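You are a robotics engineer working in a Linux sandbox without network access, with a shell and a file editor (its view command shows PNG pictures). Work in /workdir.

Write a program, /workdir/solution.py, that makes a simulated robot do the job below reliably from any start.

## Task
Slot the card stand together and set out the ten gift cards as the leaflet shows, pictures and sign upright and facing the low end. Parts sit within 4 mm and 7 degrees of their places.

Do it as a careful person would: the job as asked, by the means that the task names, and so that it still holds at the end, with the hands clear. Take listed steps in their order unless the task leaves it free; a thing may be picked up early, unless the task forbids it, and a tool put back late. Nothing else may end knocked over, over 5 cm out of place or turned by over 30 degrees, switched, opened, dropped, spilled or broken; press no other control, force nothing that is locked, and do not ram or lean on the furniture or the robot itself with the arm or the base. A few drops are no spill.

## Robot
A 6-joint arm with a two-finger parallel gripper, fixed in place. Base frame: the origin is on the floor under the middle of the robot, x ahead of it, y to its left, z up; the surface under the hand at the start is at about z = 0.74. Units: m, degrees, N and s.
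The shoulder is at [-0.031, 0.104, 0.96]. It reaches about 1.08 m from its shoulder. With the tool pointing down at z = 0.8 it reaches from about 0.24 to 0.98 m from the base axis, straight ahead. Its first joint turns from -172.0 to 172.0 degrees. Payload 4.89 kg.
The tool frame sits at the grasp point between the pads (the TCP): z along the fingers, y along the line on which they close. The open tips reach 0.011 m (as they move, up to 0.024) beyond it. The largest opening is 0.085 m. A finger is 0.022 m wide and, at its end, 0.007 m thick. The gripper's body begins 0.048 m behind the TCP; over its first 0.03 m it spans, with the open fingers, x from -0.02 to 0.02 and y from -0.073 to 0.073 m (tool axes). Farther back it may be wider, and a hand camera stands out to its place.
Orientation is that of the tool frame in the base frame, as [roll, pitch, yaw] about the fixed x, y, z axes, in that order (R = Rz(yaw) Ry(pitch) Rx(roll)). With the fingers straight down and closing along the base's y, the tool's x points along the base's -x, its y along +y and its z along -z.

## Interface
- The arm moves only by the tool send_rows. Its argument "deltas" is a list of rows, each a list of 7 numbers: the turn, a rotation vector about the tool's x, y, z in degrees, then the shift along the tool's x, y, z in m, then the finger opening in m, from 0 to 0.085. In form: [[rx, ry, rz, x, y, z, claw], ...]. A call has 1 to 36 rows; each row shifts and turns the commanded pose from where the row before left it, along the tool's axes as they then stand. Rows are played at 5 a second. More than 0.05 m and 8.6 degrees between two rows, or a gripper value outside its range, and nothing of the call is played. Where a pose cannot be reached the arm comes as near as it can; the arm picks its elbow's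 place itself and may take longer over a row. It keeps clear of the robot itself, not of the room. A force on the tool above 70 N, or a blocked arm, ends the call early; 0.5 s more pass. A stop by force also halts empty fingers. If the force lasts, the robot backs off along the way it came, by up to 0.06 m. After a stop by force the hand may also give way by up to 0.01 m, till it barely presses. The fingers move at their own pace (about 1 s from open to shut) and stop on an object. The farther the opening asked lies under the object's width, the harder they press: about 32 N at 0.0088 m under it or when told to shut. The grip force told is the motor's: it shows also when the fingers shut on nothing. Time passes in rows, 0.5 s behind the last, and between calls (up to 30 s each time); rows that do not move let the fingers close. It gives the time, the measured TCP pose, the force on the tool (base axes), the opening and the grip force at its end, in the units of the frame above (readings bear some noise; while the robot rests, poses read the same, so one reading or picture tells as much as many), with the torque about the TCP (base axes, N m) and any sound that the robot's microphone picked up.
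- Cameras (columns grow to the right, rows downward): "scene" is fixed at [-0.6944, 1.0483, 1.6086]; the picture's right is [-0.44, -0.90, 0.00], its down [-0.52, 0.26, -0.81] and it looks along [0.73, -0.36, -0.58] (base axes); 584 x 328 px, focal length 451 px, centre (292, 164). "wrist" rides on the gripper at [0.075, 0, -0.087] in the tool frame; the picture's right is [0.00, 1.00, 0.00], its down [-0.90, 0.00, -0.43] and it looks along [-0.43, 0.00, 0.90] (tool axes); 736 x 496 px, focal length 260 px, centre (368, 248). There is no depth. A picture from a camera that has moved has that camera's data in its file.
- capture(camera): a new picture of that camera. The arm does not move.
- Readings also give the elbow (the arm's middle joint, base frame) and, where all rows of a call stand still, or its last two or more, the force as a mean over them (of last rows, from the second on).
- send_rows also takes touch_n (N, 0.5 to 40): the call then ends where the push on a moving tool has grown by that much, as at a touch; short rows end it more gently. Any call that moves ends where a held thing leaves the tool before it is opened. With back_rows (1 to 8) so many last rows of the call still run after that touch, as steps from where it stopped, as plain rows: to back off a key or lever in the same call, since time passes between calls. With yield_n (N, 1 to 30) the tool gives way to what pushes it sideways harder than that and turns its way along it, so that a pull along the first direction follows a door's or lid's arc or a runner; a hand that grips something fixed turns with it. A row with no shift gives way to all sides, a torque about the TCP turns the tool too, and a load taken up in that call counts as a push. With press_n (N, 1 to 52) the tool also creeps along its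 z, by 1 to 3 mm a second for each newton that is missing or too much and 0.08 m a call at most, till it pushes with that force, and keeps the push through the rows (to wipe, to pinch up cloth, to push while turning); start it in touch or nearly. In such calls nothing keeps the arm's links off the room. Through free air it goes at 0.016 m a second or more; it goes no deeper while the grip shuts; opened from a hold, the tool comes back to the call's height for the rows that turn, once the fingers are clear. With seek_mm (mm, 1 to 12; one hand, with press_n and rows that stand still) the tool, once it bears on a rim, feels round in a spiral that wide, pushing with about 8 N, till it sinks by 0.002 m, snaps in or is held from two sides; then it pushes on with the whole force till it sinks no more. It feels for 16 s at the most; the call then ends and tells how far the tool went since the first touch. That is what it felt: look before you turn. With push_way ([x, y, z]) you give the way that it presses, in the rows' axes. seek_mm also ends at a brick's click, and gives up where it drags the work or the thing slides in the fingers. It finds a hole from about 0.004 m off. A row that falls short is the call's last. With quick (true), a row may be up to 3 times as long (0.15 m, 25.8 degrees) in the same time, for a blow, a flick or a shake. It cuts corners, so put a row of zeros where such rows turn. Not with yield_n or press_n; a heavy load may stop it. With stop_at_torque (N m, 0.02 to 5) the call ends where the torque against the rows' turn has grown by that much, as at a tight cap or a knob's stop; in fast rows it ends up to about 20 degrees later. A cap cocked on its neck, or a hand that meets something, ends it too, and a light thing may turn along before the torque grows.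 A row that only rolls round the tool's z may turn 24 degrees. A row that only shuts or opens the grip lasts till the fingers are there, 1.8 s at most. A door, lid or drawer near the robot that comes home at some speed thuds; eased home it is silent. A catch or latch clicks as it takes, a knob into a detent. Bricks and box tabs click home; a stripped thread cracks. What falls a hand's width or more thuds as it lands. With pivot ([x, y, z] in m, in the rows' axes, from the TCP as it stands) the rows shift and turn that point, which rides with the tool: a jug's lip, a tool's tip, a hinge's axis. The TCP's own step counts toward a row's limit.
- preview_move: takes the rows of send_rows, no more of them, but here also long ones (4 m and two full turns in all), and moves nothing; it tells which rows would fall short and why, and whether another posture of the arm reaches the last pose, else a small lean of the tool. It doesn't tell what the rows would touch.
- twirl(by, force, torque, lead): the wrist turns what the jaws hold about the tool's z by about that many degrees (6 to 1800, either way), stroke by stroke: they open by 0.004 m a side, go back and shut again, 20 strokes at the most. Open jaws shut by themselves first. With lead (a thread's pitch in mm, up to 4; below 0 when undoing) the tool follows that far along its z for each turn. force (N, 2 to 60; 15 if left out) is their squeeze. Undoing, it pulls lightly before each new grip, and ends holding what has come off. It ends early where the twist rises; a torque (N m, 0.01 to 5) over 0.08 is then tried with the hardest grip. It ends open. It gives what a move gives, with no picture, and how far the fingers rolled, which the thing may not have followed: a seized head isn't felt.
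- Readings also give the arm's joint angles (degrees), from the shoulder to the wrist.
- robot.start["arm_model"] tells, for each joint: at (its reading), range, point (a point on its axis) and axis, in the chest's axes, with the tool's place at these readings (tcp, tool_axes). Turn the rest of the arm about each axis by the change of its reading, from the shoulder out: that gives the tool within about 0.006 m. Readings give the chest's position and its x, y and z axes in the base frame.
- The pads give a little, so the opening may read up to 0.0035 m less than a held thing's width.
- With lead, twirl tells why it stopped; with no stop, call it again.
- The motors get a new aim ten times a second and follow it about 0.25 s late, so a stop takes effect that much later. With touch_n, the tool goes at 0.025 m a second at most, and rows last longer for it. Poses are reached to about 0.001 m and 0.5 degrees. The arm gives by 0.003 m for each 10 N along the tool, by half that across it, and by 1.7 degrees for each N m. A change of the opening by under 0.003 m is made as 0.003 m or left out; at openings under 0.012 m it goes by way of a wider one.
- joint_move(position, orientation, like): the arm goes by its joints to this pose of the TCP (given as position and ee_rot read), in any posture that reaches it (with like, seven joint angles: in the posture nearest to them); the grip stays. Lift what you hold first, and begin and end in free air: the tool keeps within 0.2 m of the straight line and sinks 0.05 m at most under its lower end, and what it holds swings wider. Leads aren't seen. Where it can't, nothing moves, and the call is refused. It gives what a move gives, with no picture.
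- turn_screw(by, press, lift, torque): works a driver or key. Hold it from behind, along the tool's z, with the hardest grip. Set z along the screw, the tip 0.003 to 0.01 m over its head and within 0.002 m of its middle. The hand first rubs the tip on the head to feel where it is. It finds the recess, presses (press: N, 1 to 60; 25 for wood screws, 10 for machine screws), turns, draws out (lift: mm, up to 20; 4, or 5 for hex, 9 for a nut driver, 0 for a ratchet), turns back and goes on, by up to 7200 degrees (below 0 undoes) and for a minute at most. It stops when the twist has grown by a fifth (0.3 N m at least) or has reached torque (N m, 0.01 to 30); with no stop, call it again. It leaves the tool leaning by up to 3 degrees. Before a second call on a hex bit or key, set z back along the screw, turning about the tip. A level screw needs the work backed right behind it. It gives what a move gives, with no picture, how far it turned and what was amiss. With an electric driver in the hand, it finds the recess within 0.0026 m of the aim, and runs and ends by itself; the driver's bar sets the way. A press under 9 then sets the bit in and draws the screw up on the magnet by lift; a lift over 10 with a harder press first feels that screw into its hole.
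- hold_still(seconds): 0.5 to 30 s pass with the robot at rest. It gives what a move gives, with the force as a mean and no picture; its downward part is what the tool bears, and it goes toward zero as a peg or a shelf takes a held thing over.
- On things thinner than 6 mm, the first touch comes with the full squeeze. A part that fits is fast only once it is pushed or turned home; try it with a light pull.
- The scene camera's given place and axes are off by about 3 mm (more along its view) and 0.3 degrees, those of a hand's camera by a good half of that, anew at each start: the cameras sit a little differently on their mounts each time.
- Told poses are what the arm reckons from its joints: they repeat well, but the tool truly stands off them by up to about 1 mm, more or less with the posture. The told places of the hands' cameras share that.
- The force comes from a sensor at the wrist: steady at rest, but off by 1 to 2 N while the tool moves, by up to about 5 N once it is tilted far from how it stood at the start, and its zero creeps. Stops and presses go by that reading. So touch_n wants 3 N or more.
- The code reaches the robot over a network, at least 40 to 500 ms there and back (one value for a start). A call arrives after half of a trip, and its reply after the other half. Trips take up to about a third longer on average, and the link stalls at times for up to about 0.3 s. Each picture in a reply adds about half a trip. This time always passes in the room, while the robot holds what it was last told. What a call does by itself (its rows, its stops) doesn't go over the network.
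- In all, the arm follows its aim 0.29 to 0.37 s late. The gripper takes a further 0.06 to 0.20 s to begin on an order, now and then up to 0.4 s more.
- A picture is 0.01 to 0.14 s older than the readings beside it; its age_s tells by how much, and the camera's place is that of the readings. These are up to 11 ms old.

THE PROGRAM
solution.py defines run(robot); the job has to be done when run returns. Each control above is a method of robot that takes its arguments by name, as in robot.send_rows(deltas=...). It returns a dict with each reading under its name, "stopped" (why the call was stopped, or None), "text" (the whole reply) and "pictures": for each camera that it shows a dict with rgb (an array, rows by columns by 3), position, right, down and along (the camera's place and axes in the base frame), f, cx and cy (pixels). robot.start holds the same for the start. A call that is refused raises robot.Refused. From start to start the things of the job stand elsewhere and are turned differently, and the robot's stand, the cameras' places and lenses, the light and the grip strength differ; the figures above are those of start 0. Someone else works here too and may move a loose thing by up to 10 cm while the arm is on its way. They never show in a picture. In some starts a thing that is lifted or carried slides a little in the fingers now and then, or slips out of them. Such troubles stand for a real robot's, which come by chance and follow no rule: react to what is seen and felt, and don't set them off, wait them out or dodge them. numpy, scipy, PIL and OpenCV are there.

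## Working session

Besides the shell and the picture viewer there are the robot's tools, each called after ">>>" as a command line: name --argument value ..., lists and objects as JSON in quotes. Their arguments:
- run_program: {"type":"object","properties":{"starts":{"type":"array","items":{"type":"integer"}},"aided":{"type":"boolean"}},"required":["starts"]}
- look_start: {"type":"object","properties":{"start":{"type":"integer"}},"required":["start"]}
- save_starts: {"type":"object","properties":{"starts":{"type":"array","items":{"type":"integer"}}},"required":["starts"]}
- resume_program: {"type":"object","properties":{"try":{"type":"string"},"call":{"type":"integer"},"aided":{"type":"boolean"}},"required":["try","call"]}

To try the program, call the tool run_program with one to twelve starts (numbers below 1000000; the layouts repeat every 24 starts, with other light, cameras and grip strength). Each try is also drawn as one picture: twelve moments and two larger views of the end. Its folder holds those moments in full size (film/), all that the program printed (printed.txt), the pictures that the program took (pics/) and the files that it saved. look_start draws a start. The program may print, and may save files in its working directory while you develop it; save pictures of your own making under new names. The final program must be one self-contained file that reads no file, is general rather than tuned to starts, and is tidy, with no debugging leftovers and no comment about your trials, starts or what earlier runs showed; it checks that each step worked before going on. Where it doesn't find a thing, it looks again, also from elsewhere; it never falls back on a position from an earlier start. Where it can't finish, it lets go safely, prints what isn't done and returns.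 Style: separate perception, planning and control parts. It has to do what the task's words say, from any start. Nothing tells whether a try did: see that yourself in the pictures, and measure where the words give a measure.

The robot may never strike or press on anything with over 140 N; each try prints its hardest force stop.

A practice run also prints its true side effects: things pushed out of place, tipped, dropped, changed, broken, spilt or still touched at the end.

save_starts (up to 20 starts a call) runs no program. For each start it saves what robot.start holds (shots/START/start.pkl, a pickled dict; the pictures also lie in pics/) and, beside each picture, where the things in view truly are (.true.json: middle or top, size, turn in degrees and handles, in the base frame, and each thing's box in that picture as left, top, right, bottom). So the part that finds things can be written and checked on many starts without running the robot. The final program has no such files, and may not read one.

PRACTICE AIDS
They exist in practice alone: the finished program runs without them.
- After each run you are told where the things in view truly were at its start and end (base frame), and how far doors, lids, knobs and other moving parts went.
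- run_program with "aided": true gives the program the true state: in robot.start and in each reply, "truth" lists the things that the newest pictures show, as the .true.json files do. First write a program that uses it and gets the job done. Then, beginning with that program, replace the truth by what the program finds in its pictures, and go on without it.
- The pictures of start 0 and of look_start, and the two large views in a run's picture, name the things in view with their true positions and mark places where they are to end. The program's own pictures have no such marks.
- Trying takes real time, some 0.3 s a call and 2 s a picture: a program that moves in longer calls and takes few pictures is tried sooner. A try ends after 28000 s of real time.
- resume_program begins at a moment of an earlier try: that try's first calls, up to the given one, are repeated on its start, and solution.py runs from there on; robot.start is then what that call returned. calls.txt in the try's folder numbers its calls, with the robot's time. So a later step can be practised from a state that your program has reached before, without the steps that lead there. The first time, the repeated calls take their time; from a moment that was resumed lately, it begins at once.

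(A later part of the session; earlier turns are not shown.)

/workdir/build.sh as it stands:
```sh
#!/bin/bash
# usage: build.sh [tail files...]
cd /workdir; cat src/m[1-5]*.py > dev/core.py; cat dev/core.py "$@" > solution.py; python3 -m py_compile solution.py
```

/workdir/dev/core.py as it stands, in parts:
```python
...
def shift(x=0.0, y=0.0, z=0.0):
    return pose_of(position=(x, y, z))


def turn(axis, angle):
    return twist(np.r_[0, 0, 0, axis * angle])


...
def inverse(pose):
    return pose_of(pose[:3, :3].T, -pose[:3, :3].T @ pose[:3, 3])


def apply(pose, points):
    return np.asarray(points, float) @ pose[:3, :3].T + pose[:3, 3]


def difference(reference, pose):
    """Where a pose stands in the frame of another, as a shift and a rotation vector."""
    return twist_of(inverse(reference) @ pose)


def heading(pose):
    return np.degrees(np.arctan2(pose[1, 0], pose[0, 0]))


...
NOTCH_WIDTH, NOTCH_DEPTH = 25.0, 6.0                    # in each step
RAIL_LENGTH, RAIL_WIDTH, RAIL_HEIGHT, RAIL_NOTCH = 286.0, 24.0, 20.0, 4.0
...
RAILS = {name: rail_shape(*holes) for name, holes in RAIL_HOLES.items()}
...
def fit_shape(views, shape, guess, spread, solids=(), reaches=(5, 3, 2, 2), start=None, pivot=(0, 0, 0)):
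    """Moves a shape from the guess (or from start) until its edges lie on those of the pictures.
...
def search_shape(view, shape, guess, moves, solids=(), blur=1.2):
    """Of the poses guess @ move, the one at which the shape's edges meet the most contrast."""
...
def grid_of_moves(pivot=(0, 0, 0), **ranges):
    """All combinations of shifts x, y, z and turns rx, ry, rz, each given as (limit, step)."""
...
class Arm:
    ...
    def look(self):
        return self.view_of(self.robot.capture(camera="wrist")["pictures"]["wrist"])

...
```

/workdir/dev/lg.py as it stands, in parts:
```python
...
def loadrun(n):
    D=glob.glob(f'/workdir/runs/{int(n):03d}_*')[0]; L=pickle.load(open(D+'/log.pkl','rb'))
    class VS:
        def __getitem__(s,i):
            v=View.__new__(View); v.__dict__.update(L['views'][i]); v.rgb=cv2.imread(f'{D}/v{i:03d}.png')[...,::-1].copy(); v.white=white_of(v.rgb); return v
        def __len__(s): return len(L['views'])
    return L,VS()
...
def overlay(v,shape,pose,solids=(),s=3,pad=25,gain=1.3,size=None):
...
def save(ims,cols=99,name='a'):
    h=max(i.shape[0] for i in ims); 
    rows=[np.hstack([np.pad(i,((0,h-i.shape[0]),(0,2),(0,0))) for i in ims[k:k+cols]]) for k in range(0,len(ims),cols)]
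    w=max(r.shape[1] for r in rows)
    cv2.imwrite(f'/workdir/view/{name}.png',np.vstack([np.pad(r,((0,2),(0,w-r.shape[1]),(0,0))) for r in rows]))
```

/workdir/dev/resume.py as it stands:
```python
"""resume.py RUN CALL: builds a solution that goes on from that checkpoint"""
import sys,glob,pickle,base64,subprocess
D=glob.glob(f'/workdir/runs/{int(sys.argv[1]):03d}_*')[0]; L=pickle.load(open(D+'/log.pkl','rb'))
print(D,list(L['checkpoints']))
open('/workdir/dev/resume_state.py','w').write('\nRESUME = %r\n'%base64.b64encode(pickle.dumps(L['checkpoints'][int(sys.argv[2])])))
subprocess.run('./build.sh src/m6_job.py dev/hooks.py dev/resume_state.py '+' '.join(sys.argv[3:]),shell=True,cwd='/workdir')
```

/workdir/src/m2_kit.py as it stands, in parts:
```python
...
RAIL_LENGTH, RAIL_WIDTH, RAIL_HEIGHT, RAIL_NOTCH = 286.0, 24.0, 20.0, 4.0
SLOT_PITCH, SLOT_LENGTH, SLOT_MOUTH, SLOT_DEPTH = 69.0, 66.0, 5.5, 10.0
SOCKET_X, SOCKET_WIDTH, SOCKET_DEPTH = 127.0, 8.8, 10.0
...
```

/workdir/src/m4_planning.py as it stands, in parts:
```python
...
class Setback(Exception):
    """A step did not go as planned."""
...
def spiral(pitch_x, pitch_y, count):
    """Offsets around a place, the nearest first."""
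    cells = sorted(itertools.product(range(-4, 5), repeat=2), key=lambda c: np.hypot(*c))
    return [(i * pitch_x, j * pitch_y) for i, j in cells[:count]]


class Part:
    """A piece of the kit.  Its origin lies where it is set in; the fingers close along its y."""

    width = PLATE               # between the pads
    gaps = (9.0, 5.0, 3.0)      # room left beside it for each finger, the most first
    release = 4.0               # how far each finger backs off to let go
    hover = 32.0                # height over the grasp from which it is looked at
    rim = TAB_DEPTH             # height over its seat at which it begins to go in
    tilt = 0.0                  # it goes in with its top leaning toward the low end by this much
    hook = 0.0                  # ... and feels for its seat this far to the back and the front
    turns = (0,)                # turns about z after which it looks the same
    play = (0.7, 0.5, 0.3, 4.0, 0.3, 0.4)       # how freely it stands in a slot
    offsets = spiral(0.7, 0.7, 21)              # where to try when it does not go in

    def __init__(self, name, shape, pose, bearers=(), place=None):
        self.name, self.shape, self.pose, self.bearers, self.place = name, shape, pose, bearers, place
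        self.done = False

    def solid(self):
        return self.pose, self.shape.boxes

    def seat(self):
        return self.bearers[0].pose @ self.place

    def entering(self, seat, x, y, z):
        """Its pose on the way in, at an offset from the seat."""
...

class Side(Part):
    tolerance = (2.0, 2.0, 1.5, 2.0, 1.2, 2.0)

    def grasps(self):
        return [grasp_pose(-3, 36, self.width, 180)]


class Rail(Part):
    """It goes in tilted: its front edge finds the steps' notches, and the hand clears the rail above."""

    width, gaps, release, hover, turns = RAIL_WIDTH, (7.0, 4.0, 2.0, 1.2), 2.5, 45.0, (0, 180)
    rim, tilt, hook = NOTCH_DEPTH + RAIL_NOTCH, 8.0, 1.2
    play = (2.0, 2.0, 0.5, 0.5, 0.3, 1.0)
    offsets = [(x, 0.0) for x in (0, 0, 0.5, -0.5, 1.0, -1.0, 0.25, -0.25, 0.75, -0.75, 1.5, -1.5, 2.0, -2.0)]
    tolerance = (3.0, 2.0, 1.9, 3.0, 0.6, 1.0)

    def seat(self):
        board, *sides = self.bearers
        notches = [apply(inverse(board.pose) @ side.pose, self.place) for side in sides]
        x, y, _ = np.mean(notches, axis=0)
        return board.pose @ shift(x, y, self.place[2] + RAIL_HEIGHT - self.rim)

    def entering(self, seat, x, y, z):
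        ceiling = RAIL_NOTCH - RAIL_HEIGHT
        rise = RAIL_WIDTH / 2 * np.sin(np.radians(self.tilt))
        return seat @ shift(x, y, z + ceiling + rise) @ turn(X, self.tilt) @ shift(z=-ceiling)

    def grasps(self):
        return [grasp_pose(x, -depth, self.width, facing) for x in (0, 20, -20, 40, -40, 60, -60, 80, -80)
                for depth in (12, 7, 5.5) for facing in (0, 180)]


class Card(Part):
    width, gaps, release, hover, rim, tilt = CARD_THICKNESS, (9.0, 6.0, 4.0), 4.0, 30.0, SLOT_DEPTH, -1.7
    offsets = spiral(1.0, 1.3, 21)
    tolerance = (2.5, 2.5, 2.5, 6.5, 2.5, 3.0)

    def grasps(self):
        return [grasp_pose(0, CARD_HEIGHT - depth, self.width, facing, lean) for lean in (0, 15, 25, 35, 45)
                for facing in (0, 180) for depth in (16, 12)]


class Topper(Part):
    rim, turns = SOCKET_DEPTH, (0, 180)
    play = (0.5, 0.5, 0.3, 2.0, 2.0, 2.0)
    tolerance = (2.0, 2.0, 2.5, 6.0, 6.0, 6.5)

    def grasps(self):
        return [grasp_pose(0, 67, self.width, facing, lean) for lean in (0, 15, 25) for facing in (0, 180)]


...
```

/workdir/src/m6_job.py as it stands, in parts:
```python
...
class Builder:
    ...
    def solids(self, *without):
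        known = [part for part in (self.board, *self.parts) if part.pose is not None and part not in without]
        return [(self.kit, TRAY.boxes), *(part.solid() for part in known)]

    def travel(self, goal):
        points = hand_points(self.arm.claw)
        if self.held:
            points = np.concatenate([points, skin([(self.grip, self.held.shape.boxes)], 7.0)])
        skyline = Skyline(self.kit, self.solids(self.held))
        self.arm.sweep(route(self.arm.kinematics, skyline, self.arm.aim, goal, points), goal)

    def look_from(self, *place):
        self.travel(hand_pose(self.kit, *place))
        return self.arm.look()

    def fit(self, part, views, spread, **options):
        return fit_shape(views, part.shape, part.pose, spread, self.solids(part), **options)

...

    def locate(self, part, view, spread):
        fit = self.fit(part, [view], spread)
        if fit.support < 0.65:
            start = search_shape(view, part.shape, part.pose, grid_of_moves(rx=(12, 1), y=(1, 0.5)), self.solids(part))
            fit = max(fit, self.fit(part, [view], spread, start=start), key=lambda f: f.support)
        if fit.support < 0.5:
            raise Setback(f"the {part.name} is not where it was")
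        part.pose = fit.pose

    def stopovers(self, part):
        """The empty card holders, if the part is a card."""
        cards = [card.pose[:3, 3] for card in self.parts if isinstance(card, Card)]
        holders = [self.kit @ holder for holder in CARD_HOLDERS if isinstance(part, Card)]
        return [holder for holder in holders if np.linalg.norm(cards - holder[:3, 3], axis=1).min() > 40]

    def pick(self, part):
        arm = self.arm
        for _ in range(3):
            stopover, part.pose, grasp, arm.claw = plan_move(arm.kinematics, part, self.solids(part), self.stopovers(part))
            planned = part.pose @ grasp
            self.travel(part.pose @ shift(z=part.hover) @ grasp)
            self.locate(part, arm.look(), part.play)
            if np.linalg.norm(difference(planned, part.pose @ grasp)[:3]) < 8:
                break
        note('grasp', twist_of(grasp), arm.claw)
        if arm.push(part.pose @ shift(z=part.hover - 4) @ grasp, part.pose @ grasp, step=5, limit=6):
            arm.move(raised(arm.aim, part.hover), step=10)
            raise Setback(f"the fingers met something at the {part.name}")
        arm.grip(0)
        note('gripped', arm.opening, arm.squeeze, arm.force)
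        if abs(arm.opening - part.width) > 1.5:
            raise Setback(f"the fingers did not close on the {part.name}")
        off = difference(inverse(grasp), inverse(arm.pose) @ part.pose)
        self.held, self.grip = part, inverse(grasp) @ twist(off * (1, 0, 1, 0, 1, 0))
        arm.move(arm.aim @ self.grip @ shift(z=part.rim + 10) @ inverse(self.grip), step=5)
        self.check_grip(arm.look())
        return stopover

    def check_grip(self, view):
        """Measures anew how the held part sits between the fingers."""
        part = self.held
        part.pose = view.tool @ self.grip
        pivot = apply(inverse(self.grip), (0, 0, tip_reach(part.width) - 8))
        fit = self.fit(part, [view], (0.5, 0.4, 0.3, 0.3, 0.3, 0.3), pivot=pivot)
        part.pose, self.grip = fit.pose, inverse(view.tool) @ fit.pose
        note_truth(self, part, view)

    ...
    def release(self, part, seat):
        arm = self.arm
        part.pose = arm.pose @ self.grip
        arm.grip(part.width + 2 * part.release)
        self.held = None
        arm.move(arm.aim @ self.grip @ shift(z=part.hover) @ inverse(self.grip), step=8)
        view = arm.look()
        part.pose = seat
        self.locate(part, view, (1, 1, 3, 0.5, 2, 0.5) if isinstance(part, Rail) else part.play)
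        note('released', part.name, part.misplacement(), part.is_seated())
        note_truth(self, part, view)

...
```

View /workdir/view/m.png

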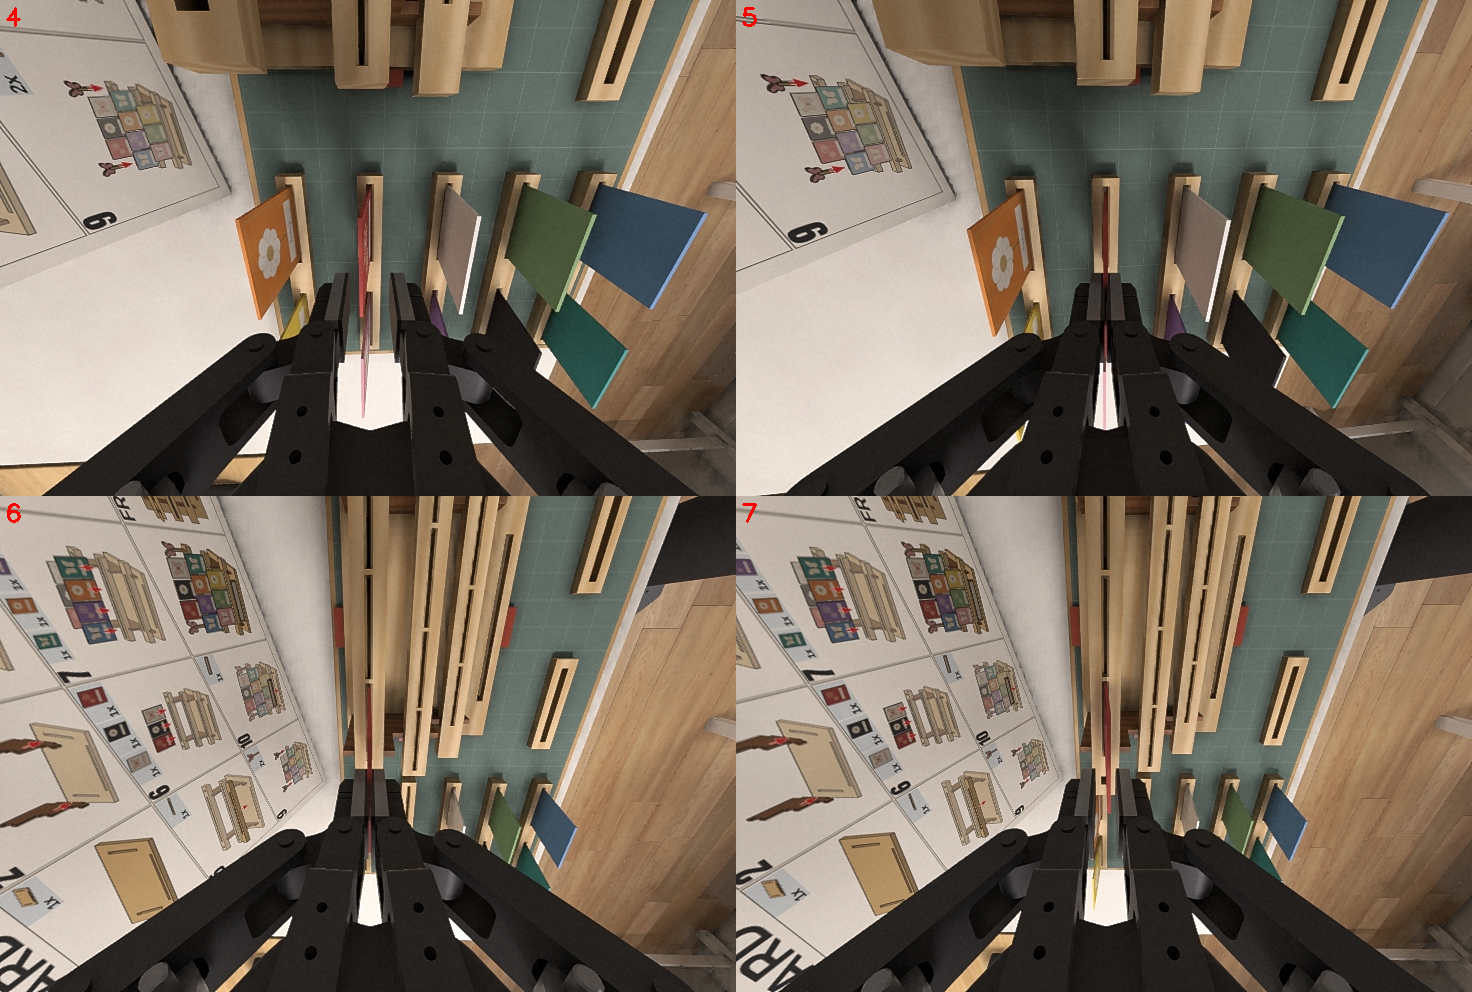

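```bash
cd /workdir && python3 - <<'E'
p='src/m2_kit.py'; s=open(p).read()
s=s.replace("69.0, 66.0, 5.5, 10.0","69.0, 66.0, 5.5, 13.0")
open(p,'w').write(s)
p='src/m4_planning.py'; s=open(p).read()
s=s.replace("""    def seat(self):
        return self.bearers[0].pose @ self.place
""","""    def seat(self):
        bearer = self.bearers[0].pose
        return shift(*apply(bearer, self.place[:3, 3])) @ turn(Z, heading(bearer @ self.place))
""")
open(p,'w').write(s)
E
cat > dev/tail_level.py <<'E'

_mb = make_builder
def make_builder(robot):
    b = _mb(robot)
    for p in b.parts[2:5]:
        p.pose = shift(*p.pose[:3, 3]) @ turn(Z, heading(p.pose))
    return b
E
python3 dev/resume.py 12 163 dev/tail_level.py
```

```text
/workdir/runs/012_start6 [143, 163, 182, 201, 220, 239]
```

>>> resume_program --try "012_start6" --call 163 --aided true

```text
start 6: the program ran to its end; ended at 439 s after 40 calls; force stops 0; side effects: none; picture: runs/013_start6/film.png
truly, at the start (base frame, m): stepped side middle [0.185, 0.564, 0.814], turned -135.0 degrees; stepped side middle [0.31, 0.44, 0.814], turned 45.0 degrees; three slot rail middle [0.503, 0.395, 0.765], turned 45.0 degrees; four slot rail middle [0.542, 0.356, 0.765], turned 45.0 degrees; socket rail middle [0.463, 0.435, 0.765], turned 45.0 degrees; pink gift card middle [0.131, 0.859, 0.802], turned -45.0 degrees; green gift card middle [0.114, 0.7, 0.802], turned -45.0 degrees; yellow gift card middle [0.174, 0.903, 0.802], turned -45.0 degrees; blue gift card middle [0.07, 0.656, 0.802], turned -45.0 degrees; purple gift card middle [0.087, 0.815, 0.802], turned -45.0 degrees; orange gift card middle [0.245, 0.832, 0.802], turned -45.0 degrees; teal gift card middle [-0.001, 0.727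, 0.802], turned -45.0 degrees; red gift card middle [0.201, 0.788, 0.802], turned -45.0 degrees; black gift card middle [0.043, 0.771, 0.802], turned -45.0 degrees; white gift card middle [0.157, 0.744, 0.802], turned -45.0 degrees; stand sign middle [0.54, 0.271, 0.775], turned -135.0 degrees
truly, at the end (base frame, m): stepped side middle [0.3, 0.696, 0.814], turned -45.0 degrees; stepped side middle [0.442, 0.555, 0.814], turned -45.0 degrees; three slot rail middle [0.338, 0.592, 0.785], turned -45.0 degrees; four slot rail middle [0.371, 0.625, 0.827], turned -45.0 degrees; socket rail middle [0.404, 0.659, 0.869], turned 135.0 degrees; pink gift card middle [0.132, 0.86, 0.802], turned -45.0 degrees; green gift card middle [0.115, 0.702, 0.802], turned -45.0 degrees; yellow gift card middle [0.175, 0.904, 0.802], turned -45.0 degrees; blue gift card middle [0.071, 0.658, 0.802], turned -45.0 degrees; purple gift card middle [0.088, 0.816, 0.802], turned -45.0 degrees; orange gift card middle [0.246, 0.833, 0.802], turned -45.0 degrees; teal gift card middle [0.0, 0.728, 0.802], turned -45.0 degrees; red gift card middle [0.356, 0.709, 0.911], turned -45.0 degrees; black gift card middle [0.405, 0.66, 0.911], turned -45.0 degrees; white gift card middle [0.158, 0.745, 0.802], turned -45.0 degrees; stand sign middle [0.54, 0.271, 0.775], turned -135.0 degrees
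the black card is not where it was
STOP the black card is not where it was
calls 203 views 10 real 100
```

```bash
cd /workdir && grep -v feel runs/013_start6/notes.txt | cut -c1-170; cat > dev/ov.py <<'E'
"""ov.py RUN fit,fit,.. [cols] : overlays of logged fits"""
from lg import *
L,V=loadrun(sys.argv[1]); ims=[]
for i in map(int,sys.argv[2].split(',')):
    f=L['fits'][i]; sh=globals().get(f['shape']) or RAILS[f['shape']]
    for vi in f['views']:
        im=overlay(V[vi],sh,f['pose'],f['solids'],size=(int(sys.argv[4]) if len(sys.argv)>4 else 360,640)); cv2.putText(im,f'#{i} v{vi}',(3,18),0,0.6,(0,255,255),2); ims.append(im)
save(ims,int(sys.argv[3]) if len(sys.argv)>3 else 4)
E
cd dev && python3 ov.py 13 1,2,3,5
```

```text
== red card call 163
      fit#0 CARD v[0] d=[-0.52  0.37  0.06  0.16 -0.11 -0.18] sup=0.79 [(32, 38), (1, 2), (37, 47)]
grasp [  0.     0.    97.03 180.     0.     0.  ] 20.2
gripped 2.0 29.0 [-0.4 -0.8  0.4]
      fit#1 CARD v[1] d=[-0.02 -0.12 -0.06  0.05  0.02 -0.  ] sup=0.75 [(12, 16), (0, 2), (48, 50)]
      truth-belief [ 2.8   0.62 -0.22] yaw 0.2 tilt 2 believed 2.2
      fit#2 CARD v[2] d=[ 0.49 -0.26 -0.07 -0.17 -0.04  0.03] sup=0.88 [(15, 16), (1, 2), (44, 50)]
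      truth-belief [ 1.97 -0.16 -0.29] yaw -0.1 tilt 2 believed 1.9
      fit#3 socket rail v[2] d=[-0.18  0.32  0.08 -0.    0.    0.11] sup=0.88 [(135, 153), (4, 4), (0, 0)]
      fit#4 CARD v[3] d=[-0.02 -0.71  0.02 -0.86 -0.03  1.18] sup=0.63 [(24, 38), (1, 2), (37, 53)]
      fit#5 CARD v[3] d=[-0.14  1.21 -0.   -0.88 -0.01  0.42] sup=0.67 [(35, 38), (2, 2), (28, 42)]
released red card [-0.14  1.21 -0.   -0.88 -0.01  0.42] True
      truth-belief [ 1.91 -0.92 -0.42] yaw -0.6 tilt 2 believed 0.9
== black card call 182
      fit#6 CARD v[4] d=[ 0.29  1.17  0.01  0.58  0.06 -1.09] sup=0.53 [(20, 38), (0, 2), (33, 56)]
      fit#7 CARD v[4] d=[-0.16 -0.81  0.01 -2.82  0.04 -0.11] sup=0.82 [(31, 38), (2, 2), (47, 55)]
grasp [  0.     0.    97.03 180.     0.     0.  ] 20.2
gripped 2.0 29.8 [0.1 0.7 0.6]
      fit#8 CARD v[5] d=[ 0.6  -0.75 -0.   -0.32 -0.13 -0.01] sup=0.82 [(14, 17), (1, 2), (41, 50)]
      truth-belief [ 1.72  1.04 -0.5 ] yaw -0.1 tilt 6 believed 5.8
      fit#9 CARD v[6] d=[-0.14  0.35  0.01  0.28  0.05 -0.03] sup=0.69 [(11, 16), (1, 2), (44, 50)]
      truth-belief [ 1.1  -0.09 -0.19] yaw -0.0 tilt 2 believed 1.5
      fit#10 socket rail v[6] d=[ 0.09  0.39  0.15 -0.   -0.02 -0.05] sup=0.84 [(113, 134), (8, 8), (0, 0)]
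      fit#11 CARD v[7] d=[-0.05  0.89 -0.    1.01  0.01 -0.29] sup=0.31 [(22, 27), (0, 2), (16, 52)]
      fit#12 CARD v[7] d=[ 0.35  1.64 -0.08 -0.82  0.1   0.03] sup=0.47 [(18, 38), (2, 2), (38, 53)]
PRINT the black card is not where it was
PRINT STOP the black card is not where it was
PRINT calls 203 views 10 real 100
```

```bash
cd /workdir/dev && python3 ov.py 13 4,5,6,7,8,9,11,12 4
```

```text
(no output)
```

View /workdir/view/a.png

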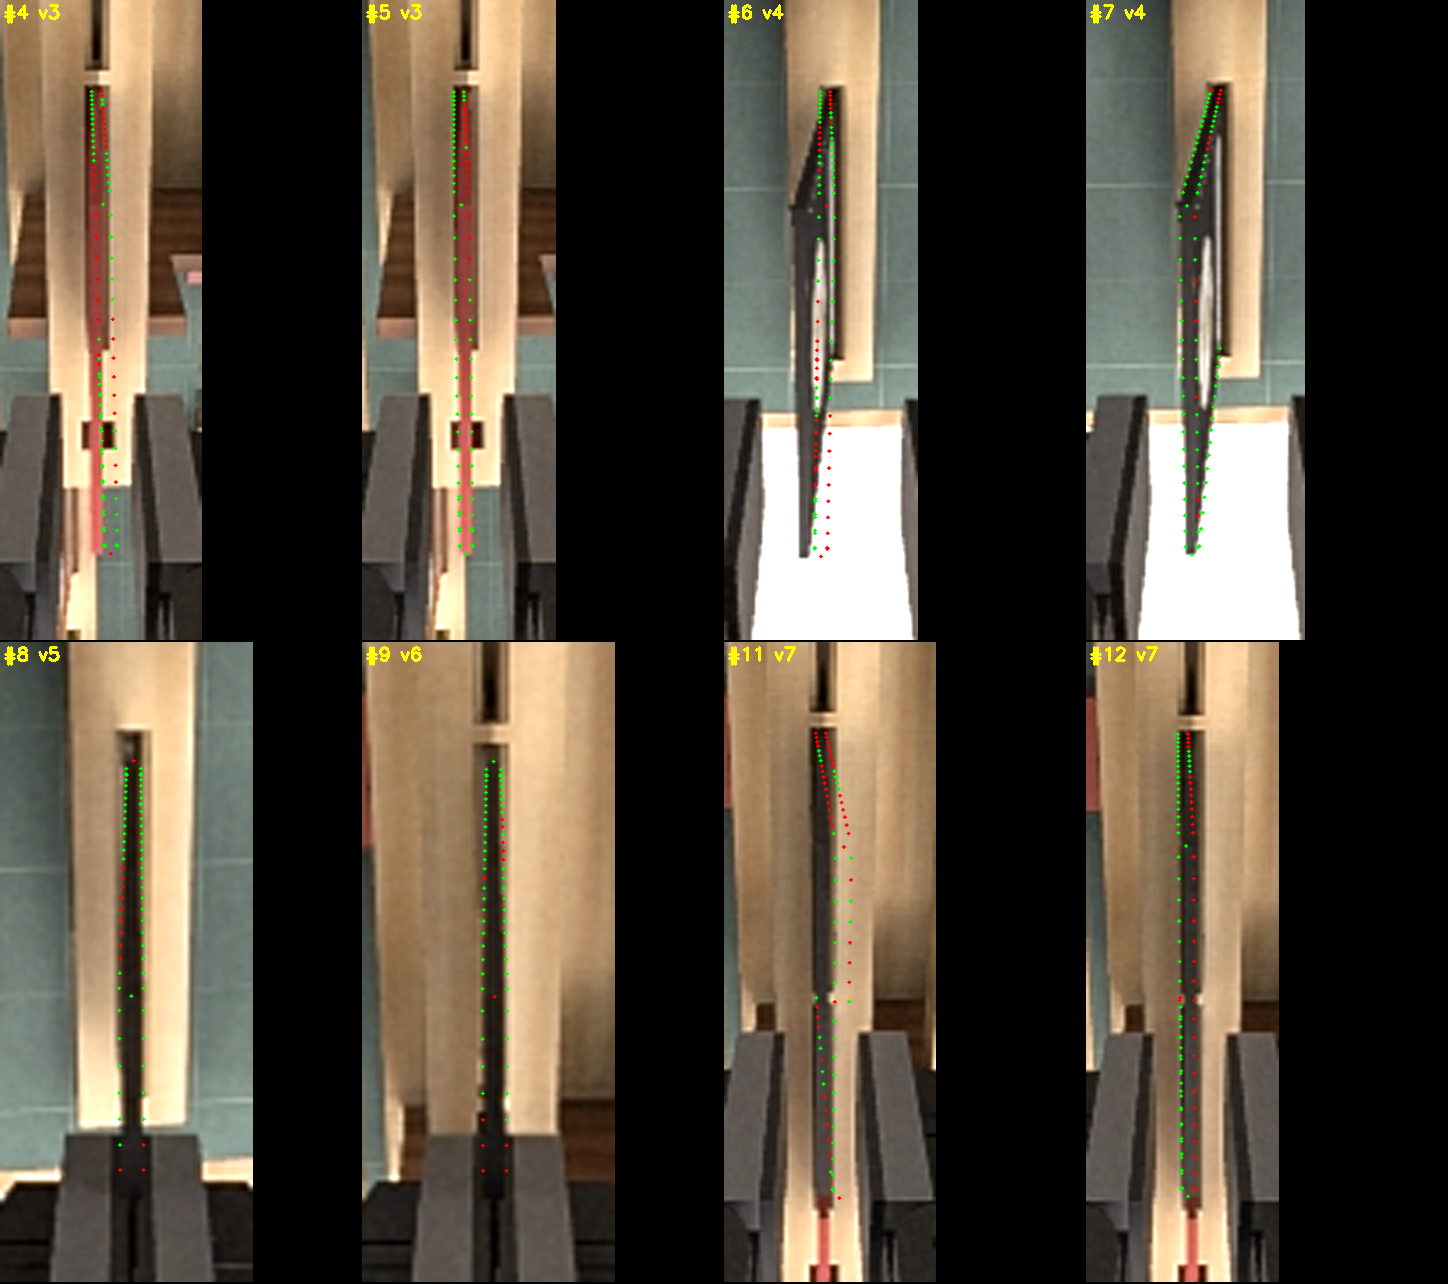

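```bash
cd /workdir && python3 - <<'E'
p='src/m4_planning.py'; s=open(p).read()
s=s.replace("""    hover = 32.0                # height over the grasp from which it is looked at
""","""    hover = 32.0                # height over the grasp from which it is looked at
    aside = 50.0                # ... and how far beside it, so that its face shows
""")
s=s.replace("""        return self.pose, self.shape.boxes
""","""        return self.seat() if self.done and self.gives_way else self.pose, self.shape.boxes
""")
s=s.replace("""    turns = (0,)   ""","""    gives_way = False           # whether a touch merely tips it upright in its seat
    turns = (0,)   """)
s=s.replace("""class Side(Part):
""","""class Side(Part):
    aside = 0.0
""")
s=s.replace("""    rim, tilt, hook = NOTCH_DEPTH + RAIL_NOTCH, 8.0, 1.2
""","""    rim, tilt, hook, aside = NOTCH_DEPTH + RAIL_NOTCH, 8.0, 1.2, 0.0
""")
s=s.replace("""    offsets = spiral(1.0, 1.3, 21)
""","""    offsets, gives_way = spiral(1.0, 1.3, 21), True
""")
open(p,'w').write(s)
p='src/m6_job.py'; s=open(p).read()
s=s.replace("""    def look_from(self, *place):""","""    def look_at(self, part, grasp):
        \"\"\"A picture from over the grasp, shifted toward the robot so that a plate shows its face.\"\"\"
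        toward = -np.sign(part.pose[:3, 1] @ apply(self.kit, (0, 0, 0)) + 1e-9) if abs(self.kit[:3, 1] @ part.pose[:3, 1]) < 0.5 else -np.sign(self.kit[:3, 1] @ part.pose[:3, 1])
        self.travel(part.pose @ shift(0, toward * part.aside, part.hover) @ grasp)
        return self.arm.look()

    def look_from(self, *place):""")
s=s.replace("""            self.travel(part.pose @ shift(z=part.hover) @ grasp)
            self.locate(part, arm.look(), part.play)
            if np.linalg.norm(difference(planned, part.pose @ grasp)[:3]) < 8:
                break
""","""            self.locate(part, self.look_at(part, grasp), part.play)
            if np.linalg.norm(difference(planned, part.pose @ grasp)[:3]) < 12:
                break
        if part.aside:
            self.travel(part.pose @ shift(z=part.hover) @ grasp)
""")
s=s.replace("""        view = arm.look()
        part.pose = seat
""","""        part.pose = seat
        view = self.look_at(part, inverse(self.grip)) if part.aside else arm.look()
""")
s=s.replace("""        part.pose, self.grip = fit.pose, inverse(view.tool) @ fit.pose
""","""        if isinstance(part, (Side, Rail)):
            part.pose, self.grip = fit.pose, inverse(view.tool) @ fit.pose
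""")
s=s.replace("""        if fit.support < 0.5:
            raise""","""        if fit.support < 0.5 and isinstance(part, Rail):
            raise""")
open(p,'w').write(s)
E
python3 dev/resume.py 13 182 dev/tail_level.py
```

```text
/workdir/runs/013_start6 [163, 182]
```

>>> resume_program --try "013_start6" --call 182 --aided true

```text
start 6: the program ran to its end; ended at 633 s after 116 calls; force stops 0; side effects: none; picture: runs/014_start6/film.png
truly, at the start (base frame, m): stepped side middle [0.185, 0.564, 0.814], turned -135.0 degrees; stepped side middle [0.31, 0.44, 0.814], turned 45.0 degrees; three slot rail middle [0.503, 0.395, 0.765], turned 45.0 degrees; four slot rail middle [0.542, 0.356, 0.765], turned 45.0 degrees; socket rail middle [0.463, 0.435, 0.765], turned 45.0 degrees; pink gift card middle [0.131, 0.859, 0.802], turned -45.0 degrees; green gift card middle [0.114, 0.7, 0.802], turned -45.0 degrees; yellow gift card middle [0.174, 0.903, 0.802], turned -45.0 degrees; blue gift card middle [0.07, 0.656, 0.802], turned -45.0 degrees; purple gift card middle [0.087, 0.815, 0.802], turned -45.0 degrees; orange gift card middle [0.245, 0.832, 0.802], turned -45.0 degrees; teal gift card middle [-0.001, 0.727, 0.802], turned -45.0 degrees; red gift card middle [0.201, 0.788, 0.802], turned -45.0 degrees; black gift card middle [0.043, 0.771, 0.802], turned -45.0 degrees; white gift card middle [0.157, 0.744, 0.802], turned -45.0 degrees; stand sign middle [0.54, 0.271, 0.775], turned -135.0 degrees
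truly, at the end (base frame, m): stepped side middle [0.3, 0.696, 0.814], turned -45.0 degrees; stepped side middle [0.442, 0.555, 0.814], turned -45.0 degrees; three slot rail middle [0.338, 0.592, 0.785], turned -45.0 degrees; four slot rail middle [0.371, 0.625, 0.827], turned -45.0 degrees; socket rail middle [0.404, 0.659, 0.869], turned 135.0 degrees; pink gift card middle [0.132, 0.86, 0.802], turned -45.0 degrees; green gift card middle [0.115, 0.702, 0.802], turned -45.0 degrees; yellow gift card middle [0.175, 0.904, 0.802], turned -45.0 degrees; blue gift card middle [0.299, 0.7, 0.868], turned -45.0 degrees; purple gift card middle [0.347, 0.65, 0.868], turned -45.0 degrees; orange gift card middle [0.397, 0.601, 0.868], turned -45.0 degrees; teal gift card middle [0.0, 0.728, 0.802], turned -45.0 degrees; red gift card middle [0.356, 0.709, 0.91], turned -45.0 degrees; black gift card middle [0.406, 0.66, 0.91], turned -45.0 degrees; white gift card middle [0.454, 0.611, 0.91], turned -45.0 degrees; stand sign middle [0.54, 0.271, 0.775], turned -135.0 degrees
the fingers did not close on the orange card
STOP the fingers did not close on the orange card
calls 298 views 25 real 355
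```

```bash
cd /workdir && grep -v feel runs/014_start6/notes.txt | cut -c1-150; grep feel runs/014_start6/notes.txt | tail -12 | cut -c1-150
```

```text
== black card call 182
      fit#0 CARD v[0] d=[ 0.11  0.57  0.01  0.39 -0.22 -0.1 ] sup=0.46 [(19, 38), (1, 2), (24, 52)]
      fit#1 CARD v[0] d=[-0.15 -0.4  -0.16 -2.93 -0.01  0.05] sup=0.70 [(37, 38), (2, 2), (40, 57)]
grasp [  0.     0.    97.03 180.     0.     0.  ] 20.2
gripped 2.0 29.7 [-0.8 -0.3  0.5]
      fit#2 CARD v[1] d=[ 0.5  -0.67 -0.02 -0.27 -0.11 -0.05] sup=0.75 [(12, 16), (2, 2), (50, 50)]
      truth-belief [ 2.43  0.28 -0.68] yaw -0.1 tilt 6 believed 5.5
      fit#3 CARD v[2] d=[ 0.27 -0.37 -0.06 -0.12  0.04 -0.22] sup=0.81 [(13, 16), (2, 2), (50, 50)]
      truth-belief [ 1.56 -0.28  0.18] yaw -0.1 tilt 2 believed 1.7
      fit#4 socket rail v[2] d=[ 0.24  0.21 -0.04 -0.   -0.01 -0.06] sup=0.82 [(111, 135), (8, 8), (0, 0)]
      fit#5 CARD v[3] d=[-0.34  0.44 -0.04 -0.2  -0.22 -0.56] sup=0.46 [(20, 38), (1, 2), (25, 54)]
      fit#6 CARD v[3] d=[ 0.08  0.07 -0.02 -3.07 -0.07 -0.15] sup=0.65 [(36, 38), (1, 2), (35, 54)]
released black card [ 0.08  0.07 -0.02 -3.07 -0.07 -0.15] True
      truth-belief [ 1.8  -0.45 -1.32] yaw -0.0 tilt 3 believed 3.1
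== white card call 203
      fit#7 CARD v[4] d=[-0.37 -0.21 -0.16 -0.75 -0.06 -0.02] sup=0.48 [(34, 38), (1, 2), (26, 54)]
      fit#8 CARD v[4] d=[-0.39 -0.6   0.01 -2.29  0.2   0.22] sup=0.75 [(38, 38), (2, 2), (43, 57)]
grasp [  0.     0.    97.03 180.     0.     0.  ] 20.2
gripped 2.0 29.5 [-0.1 -0.4  0. ]
      fit#9 CARD v[5] d=[ 0.15 -0.32 -0.08 -0.07  0.02 -0.06] sup=0.81 [(13, 16), (2, 2), (50, 50)]
      truth-belief [ 1.7  -0.12 -0.89] yaw -0.1 tilt 6 believed 5.8
      fit#10 CARD v[6] d=[ 0.53 -0.7   0.02 -0.32 -0.19 -0.22] sup=1.00 [(16, 16), (2, 2), (50, 50)]
      truth-belief [ 2.17 -1.14 -0.11] yaw -0.2 tilt 2 believed 1.9
      fit#11 socket rail v[6] d=[-0.12  0.05  0.07 -0.   -0.01 -0.03] sup=0.83 [(58, 70), (11, 11), (0, 0)]
      fit#12 CARD v[7] d=[-0.15  0.4  -0.05 -0.39 -0.23 -0.15] sup=0.54 [(37, 38), (1, 2), (29, 54)]
      fit#13 CARD v[7] d=[ 0.41  0.23  0.02 -1.81 -0.01 -0.05] sup=0.85 [(38, 38), (2, 2), (46, 54)]
released white card [ 0.41  0.23  0.02 -1.81 -0.01 -0.05] True
      truth-belief [ 1.13 -0.56 -1.47] yaw -0.1 tilt 2 believed 1.8
== blue card call 224
      fit#14 CARD v[8] d=[-0.15  0.02 -0.03 -1.33 -0.11  0.09] sup=0.64 [(30, 36), (1, 2), (35, 55)]
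      fit#15 CARD v[8] d=[-0.44 -0.55  0.11 -2.99  0.23  0.32] sup=0.88 [(36, 36), (2, 2), (50, 57)]
grasp [  0.     0.   101.03 180.     0.     0.  ] 20.2
gripped 2.0 29.3 [ 0.  -0.1 -0.4]
      fit#16 CARD v[9] d=[ 0.22 -0.67  0.04 -0.29 -0.1  -0.14] sup=0.82 [(16, 16), (2, 2), (41, 50)]
      truth-belief [1.75 0.27 0.02] yaw -0.2 tilt 6 believed 5.9
      fit#17 CARD v[10] d=[-0.28 -0.63  0.01 -0.28  0.07 -0.12] sup=0.70 [(15, 16), (0, 2), (35, 50)]
      truth-belief [ 2.5  -0.28 -0.82] yaw -0.2 tilt 2 believed 1.7
      fit#18 four slot rail v[10] d=[-0.29  0.09 -0.26  0.   -0.01  0.12] sup=0.62 [(104, 167), (4, 4), (0, 0)]
      fit#19 CARD v[11] d=[ 0.62  0.77  0.03 -0.7  -0.25 -0.08] sup=0.61 [(28, 36), (0, 2), (33, 54)]
      fit#20 CARD v[11] d=[ 0.34  0.05  0.08 -2.51 -0.    0.03] sup=0.70 [(36, 36), (2, 2), (38, 54)]
released blue card [ 0.34  0.05  0.08 -2.51 -0.    0.03] True
      truth-belief [ 2.26 -0.41 -0.87] yaw -0.1 tilt 3 believed 2.5
== purple card call 245
      fit#21 CARD v[12] d=[-0.18 -0.   -0.09 -1.26 -0.13 -0.12] sup=0.58 [(32, 36), (0, 2), (32, 55)]
      fit#22 CARD v[12] d=[-0.43 -0.54 -0.08 -2.9   0.06  0.09] sup=0.93 [(35, 36), (2, 2), (53, 57)]
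grasp [  0.     0.   101.03 180.     0.     0.  ] 20.2
gripped 2.0 29.5 [-1.6 -2.3  1. ]
      fit#23 CARD v[13] d=[ 0.62 -0.63  0.01 -0.25 -0.17 -0.27] sup=0.64 [(13, 16), (2, 2), (32, 50)]
      truth-belief [1.76 0.07 0.06] yaw -0.0 tilt 6 believed 5.6
      fit#24 CARD v[14] d=[ 0.16 -0.27 -0.06 -0.07  0.02 -0.12] sup=0.94 [(15, 16), (1, 2), (48, 50)]
      truth-belief [ 1.63 -0.03  0.03] yaw -0.0 tilt 2 believed 2.0
      fit#25 four slot rail v[14] d=[ 0.52  0.13 -0.23  0.    0.01  0.06] sup=0.56 [(83, 147), (4, 4), (0, 0)]
      fit#26 CARD v[15] d=[ 0.44 -0.1  -0.05 -0.75  0.38 -0.04] sup=0.85 [(34, 38), (0, 2), (46, 54)]
released purple card [ 0.44 -0.1  -0.05 -0.75  0.38 -0.04] True
      truth-belief [ 0.94  0.17 -0.54] yaw -0.1 tilt 2 believed 0.8
== orange card call 266
      fit#27 CARD v[16] d=[ 0.62 -0.34 -0.22 -1.12  0.35  0.  ] sup=0.53 [(19, 36), (0, 2), (40, 56)]
      fit#28 CARD v[16] d=[-0.32 -0.38 -0.   -2.47  0.07  0.15] sup=0.75 [(36, 36), (2, 2), (43, 57)]
grasp [  0.     0.   101.03 180.     0.     0.  ] 20.2
gripped 2.0 29.1 [ 0.1 -0.2  0. ]
      fit#29 CARD v[17] d=[ 0.75 -1.6   0.   -0.87 -0.18 -0.2 ] sup=0.74 [(15, 20), (1, 2), (37, 50)]
      truth-belief [ 2.83  0.03 -0.41] yaw -0.0 tilt 6 believed 5.7
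      fit#30 CARD v[18] d=[ 0.73 -1.26  0.   -0.64 -0.15 -0.12] sup=0.75 [(15, 20), (2, 2), (44, 50)]
      truth-belief [ 2.75 -0.69 -0.36] yaw -0.0 tilt 2 believed 1.7
      fit#31 four slot rail v[18] d=[-0.41  0.31 -0.08  0.    0.01 -0.03] sup=0.66 [(74, 112), (9, 9), (0, 0)]
      fit#32 CARD v[19] d=[ 1.34  0.26 -0.24 -0.69  0.5  -0.31] sup=0.53 [(20, 38), (0, 2), (46, 54)]
      fit#33 CARD v[19] d=[ 0.25  1.32  0.11 12.74  0.05  0.15] sup=0.93 [(26, 28), (0, 1), (46, 48)]
released orange card [ 0.25  1.32  0.11 12.74  0.05  0.15] False
      truth-belief [ 2.81  9.23 -1.62] yaw -0.3 tilt 2 believed 12.7
== orange card call 287
      fit#34 CARD v[20] d=[-1.12 -0.13  0.04 -0.13 -0.13 -0.56] sup=0.26 [(9, 35), (0, 1), (15, 49)]
      fit#35 CARD v[20] d=[ 0.66  2.48  0.2  12.46  0.07  0.33] sup=0.70 [(18, 24), (0, 1), (30, 43)]
      fit#36 CARD v[21] d=[-0.9   0.01  0.04  0.16 -0.19 -0.23] sup=0.26 [(9, 35), (0, 1), (17, 50)]
      fit#37 CARD v[21] d=[ 0.32  0.22  0.01 11.07  0.05  0.26] sup=0.38 [(15, 24), (0, 1), (16, 42)]
      fit#38 CARD v[22] d=[-0.31  0.17  0.05 -0.5  -0.07 -0.21] sup=0.09 [(3, 35), (1, 2), (13, 49)]
      fit#39 CARD v[22] d=[ 0.39 -0.07 -0.01  9.37 -0.03  1.04] sup=0.38 [(15, 27), (0, 1), (15, 40)]
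grasp [  0.     0.   101.03 180.     0.     0.  ] 20.2
gripped 0.0 28.9 [-0.8  0.3  0.3]
PRINT the fingers did not close on the orange card
PRINT STOP the fingers did not close on the orange card
PRINT calls 298 views 25 real 355
   feel 256 [-0.42 -0.14 10.25  0.1   0.24 -0.14] aim [-0.01 -0.35 10.45] F [-0.42  0.14 -0.2 ] T [-0.03  0.03  0.03]
   feel 257 [-0.42 -0.06  7.45  0.1   0.24 -0.14] aim [-0.01 -0.25  7.95] F [-0.21 -0.21 -0.6 ] T [0.04 0.05 0.04]
   feel 258 [-0.42  0.    5.45  0.1   0.24 -0.14] aim [-0.01 -0.15  5.45] F [ 0.42  0.14 -0.2 ] T [-0.04  0.13  0.02]
   feel 259 [-0.49  0.15  2.86  0.1   0.24 -0.14] aim [-0.   -0.05  3.05] F [-0.21 -0.21 -0.1 ] T [0.03 0.06 0.04]
   feel 260 [-0.35  0.37  0.36  0.1   0.24 -0.14] aim [-0.   -0.05  0.55] F [-0.07 -0.07  0.4 ] T [0.01 0.05 0.03]
   feel 261 [-0.32  0.51  0.27  0.1   0.14 -0.15] aim [-0.    0.05 -1.95] F [-0.5  -0.21  4.2 ] T [-0.   -0.04  0.02]
   feel 277 [ 0.49 -0.39 10.83 -0.   -0.07 -0.12] aim [-0.05 -0.36 10.5 ] F [-0.14 -0.57 -0.1 ] T [0.03 0.07 0.03]
   feel 278 [ 0.63 -0.32  8.23 -0.   -0.07 -0.12] aim [-0.05 -0.26  8.  ] F [-0.   -0.71 -0.1 ] T [0.07 0.08 0.03]
   feel 279 [ 0.49 -0.25  5.94 -0.   -0.07 -0.12] aim [-0.04 -0.16  5.5 ] F [-0.14 -0.85 -0.2 ] T [0.07 0.07 0.03]
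   feel 280 [ 0.7   0.05  3.14 -0.   -0.07 -0.12] aim [-0.04 -0.06  3.  ] F [-0.14  0.42  0.  ] T [-0.1   0.07  0.03]
   feel 281 [ 0.49 -0.1   0.94 -0.   -0.07 -0.12] aim [-0.04 -0.06  0.5 ] F [-0.5  -0.07  0.2 ] T [-0.04  0.02  0.03]
   feel 282 [ 0.14  0.2   0.45  0.    0.12 -0.01] aim [-0.04  0.04 -2.  ] F [ 0.28 -0.28  4.1 ] T [-0.06  0.14  0.03]
```

```bash
cd /workdir/dev && python3 ov.py 14 1,6,8,13,20,26,32,33 4
```

```text
(no output)
```

View /workdir/view/a.png

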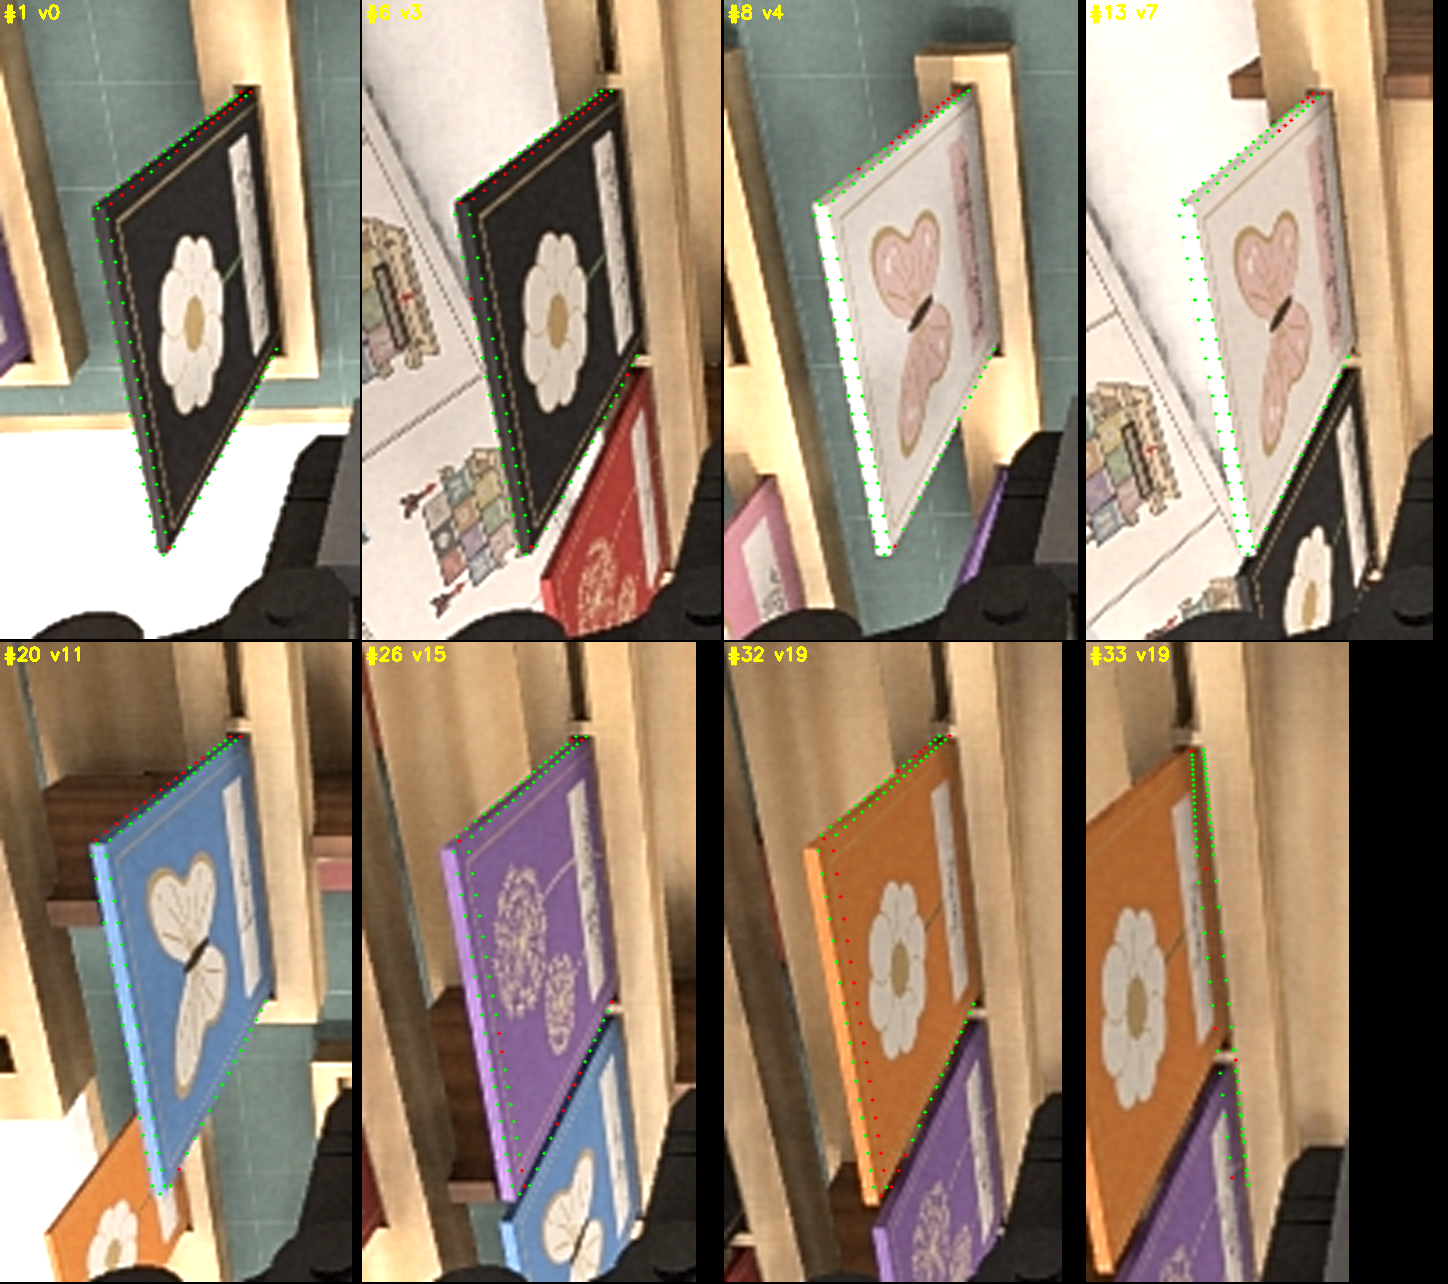

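```bash
cd /workdir && python3 - <<'E'
p='src/m6_job.py'; s=open(p).read()
a=s.index("    def locate(self"); b=s.index("    def stopovers")
s=s[:a]+'''    def locate(self, part, view, spread):
        upright = shift(*part.pose[:3, 3]) @ turn(Z, heading(part.pose))
        start = search_shape(view, part.shape, upright, part.wobbles, self.solids(part))
        fit = fit_shape([view], part.shape, upright, spread, self.solids(part), start=start, reaches=part.reaches)
        if fit.support < 0.5 and isinstance(part, Rail):
            raise Setback(f"the {part.name} is not where it was")
        part.pose = fit.pose

'''+s[b:]
open(p,'w').write(s)
p='src/m4_planning.py'; s=open(p).read()
s=s.replace("""    offsets = spiral(0.7, 0.7, 21)   ""","""    wobbles, reaches = grid_of_moves(rx=(7, 0.5), y=(0.5, 0.5)), (3, 2, 2)
    offsets = spiral(0.7, 0.7, 21)   """)
s=s.replace("""    play = (2.0, 2.0, 0.5, 0.5, 0.3, 1.0)
""","""    play = (2.0, 2.0, 0.5, 0.5, 0.3, 1.0)
    wobbles, reaches = [np.eye(4)], (5, 3, 2, 2)
""")
s=s.replace("""    play = (0.5, 0.5, 0.3, 2.0, 2.0, 2.0)
""","""    play = (0.5, 0.5, 0.3, 4.0, 4.0, 4.0)
    wobbles = grid_of_moves(rx=(6, 1), ry=(6, 1))
""")
open(p,'w').write(s)
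E
python3 dev/resume.py 14 266
```

```text
/workdir/runs/014_start6 [182, 203, 224, 245, 266]
```

>>> resume_program --try "014_start6" --call 266 --aided true

```text
start 6: the program ran to its end; ended at 1012 s after 203 calls; force stops 0; side effects: none; picture: runs/015_start6/film.png
truly, at the start (base frame, m): stepped side middle [0.185, 0.564, 0.814], turned -135.0 degrees; stepped side middle [0.31, 0.44, 0.814], turned 45.0 degrees; three slot rail middle [0.503, 0.395, 0.765], turned 45.0 degrees; four slot rail middle [0.542, 0.356, 0.765], turned 45.0 degrees; socket rail middle [0.463, 0.435, 0.765], turned 45.0 degrees; pink gift card middle [0.131, 0.859, 0.802], turned -45.0 degrees; green gift card middle [0.114, 0.7, 0.802], turned -45.0 degrees; yellow gift card middle [0.174, 0.903, 0.802], turned -45.0 degrees; blue gift card middle [0.07, 0.656, 0.802], turned -45.0 degrees; purple gift card middle [0.087, 0.815, 0.802], turned -45.0 degrees; orange gift card middle [0.245, 0.832, 0.802], turned -45.0 degrees; teal gift card middle [-0.001, 0.727, 0.802], turned -45.0 degrees; red gift card middle [0.201, 0.788, 0.802], turned -45.0 degrees; black gift card middle [0.043, 0.771, 0.802], turned -45.0 degrees; white gift card middle [0.157, 0.744, 0.802], turned -45.0 degrees; stand sign middle [0.54, 0.271, 0.775], turned -135.0 degrees
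truly, at the end (base frame, m): stepped side middle [0.299, 0.697, 0.814], turned -45.0 degrees; stepped side middle [0.441, 0.555, 0.814], turned -45.0 degrees; three slot rail middle [0.337, 0.592, 0.785], turned -45.0 degrees; four slot rail middle [0.37, 0.626, 0.827], turned -45.0 degrees; socket rail middle [0.403, 0.659, 0.869], turned 135.0 degrees; pink gift card middle [0.29, 0.643, 0.826], turned -45.0 degrees; green gift card middle [0.339, 0.594, 0.826], turned -45.0 degrees; yellow gift card middle [0.388, 0.545, 0.826], turned -45.0 degrees; blue gift card middle [0.299, 0.7, 0.868], turned -45.0 degrees; purple gift card middle [0.347, 0.651, 0.868], turned -45.0 degrees; orange gift card middle [0.396, 0.602, 0.868], turned -45.0 degrees; teal gift card middle [0.445, 0.555, 0.868], turned -45.0 degrees; red gift card middle [0.355, 0.709, 0.91], turned -45.0 degrees; black gift card middle [0.406, 0.66, 0.91], turned -45.0 degrees; white gift card middle [0.454, 0.611, 0.91], turned -45.0 degrees; stand sign middle [0.311, 0.566, 0.775], turned -45.0 degrees
calls 469 views 37 real 536
```

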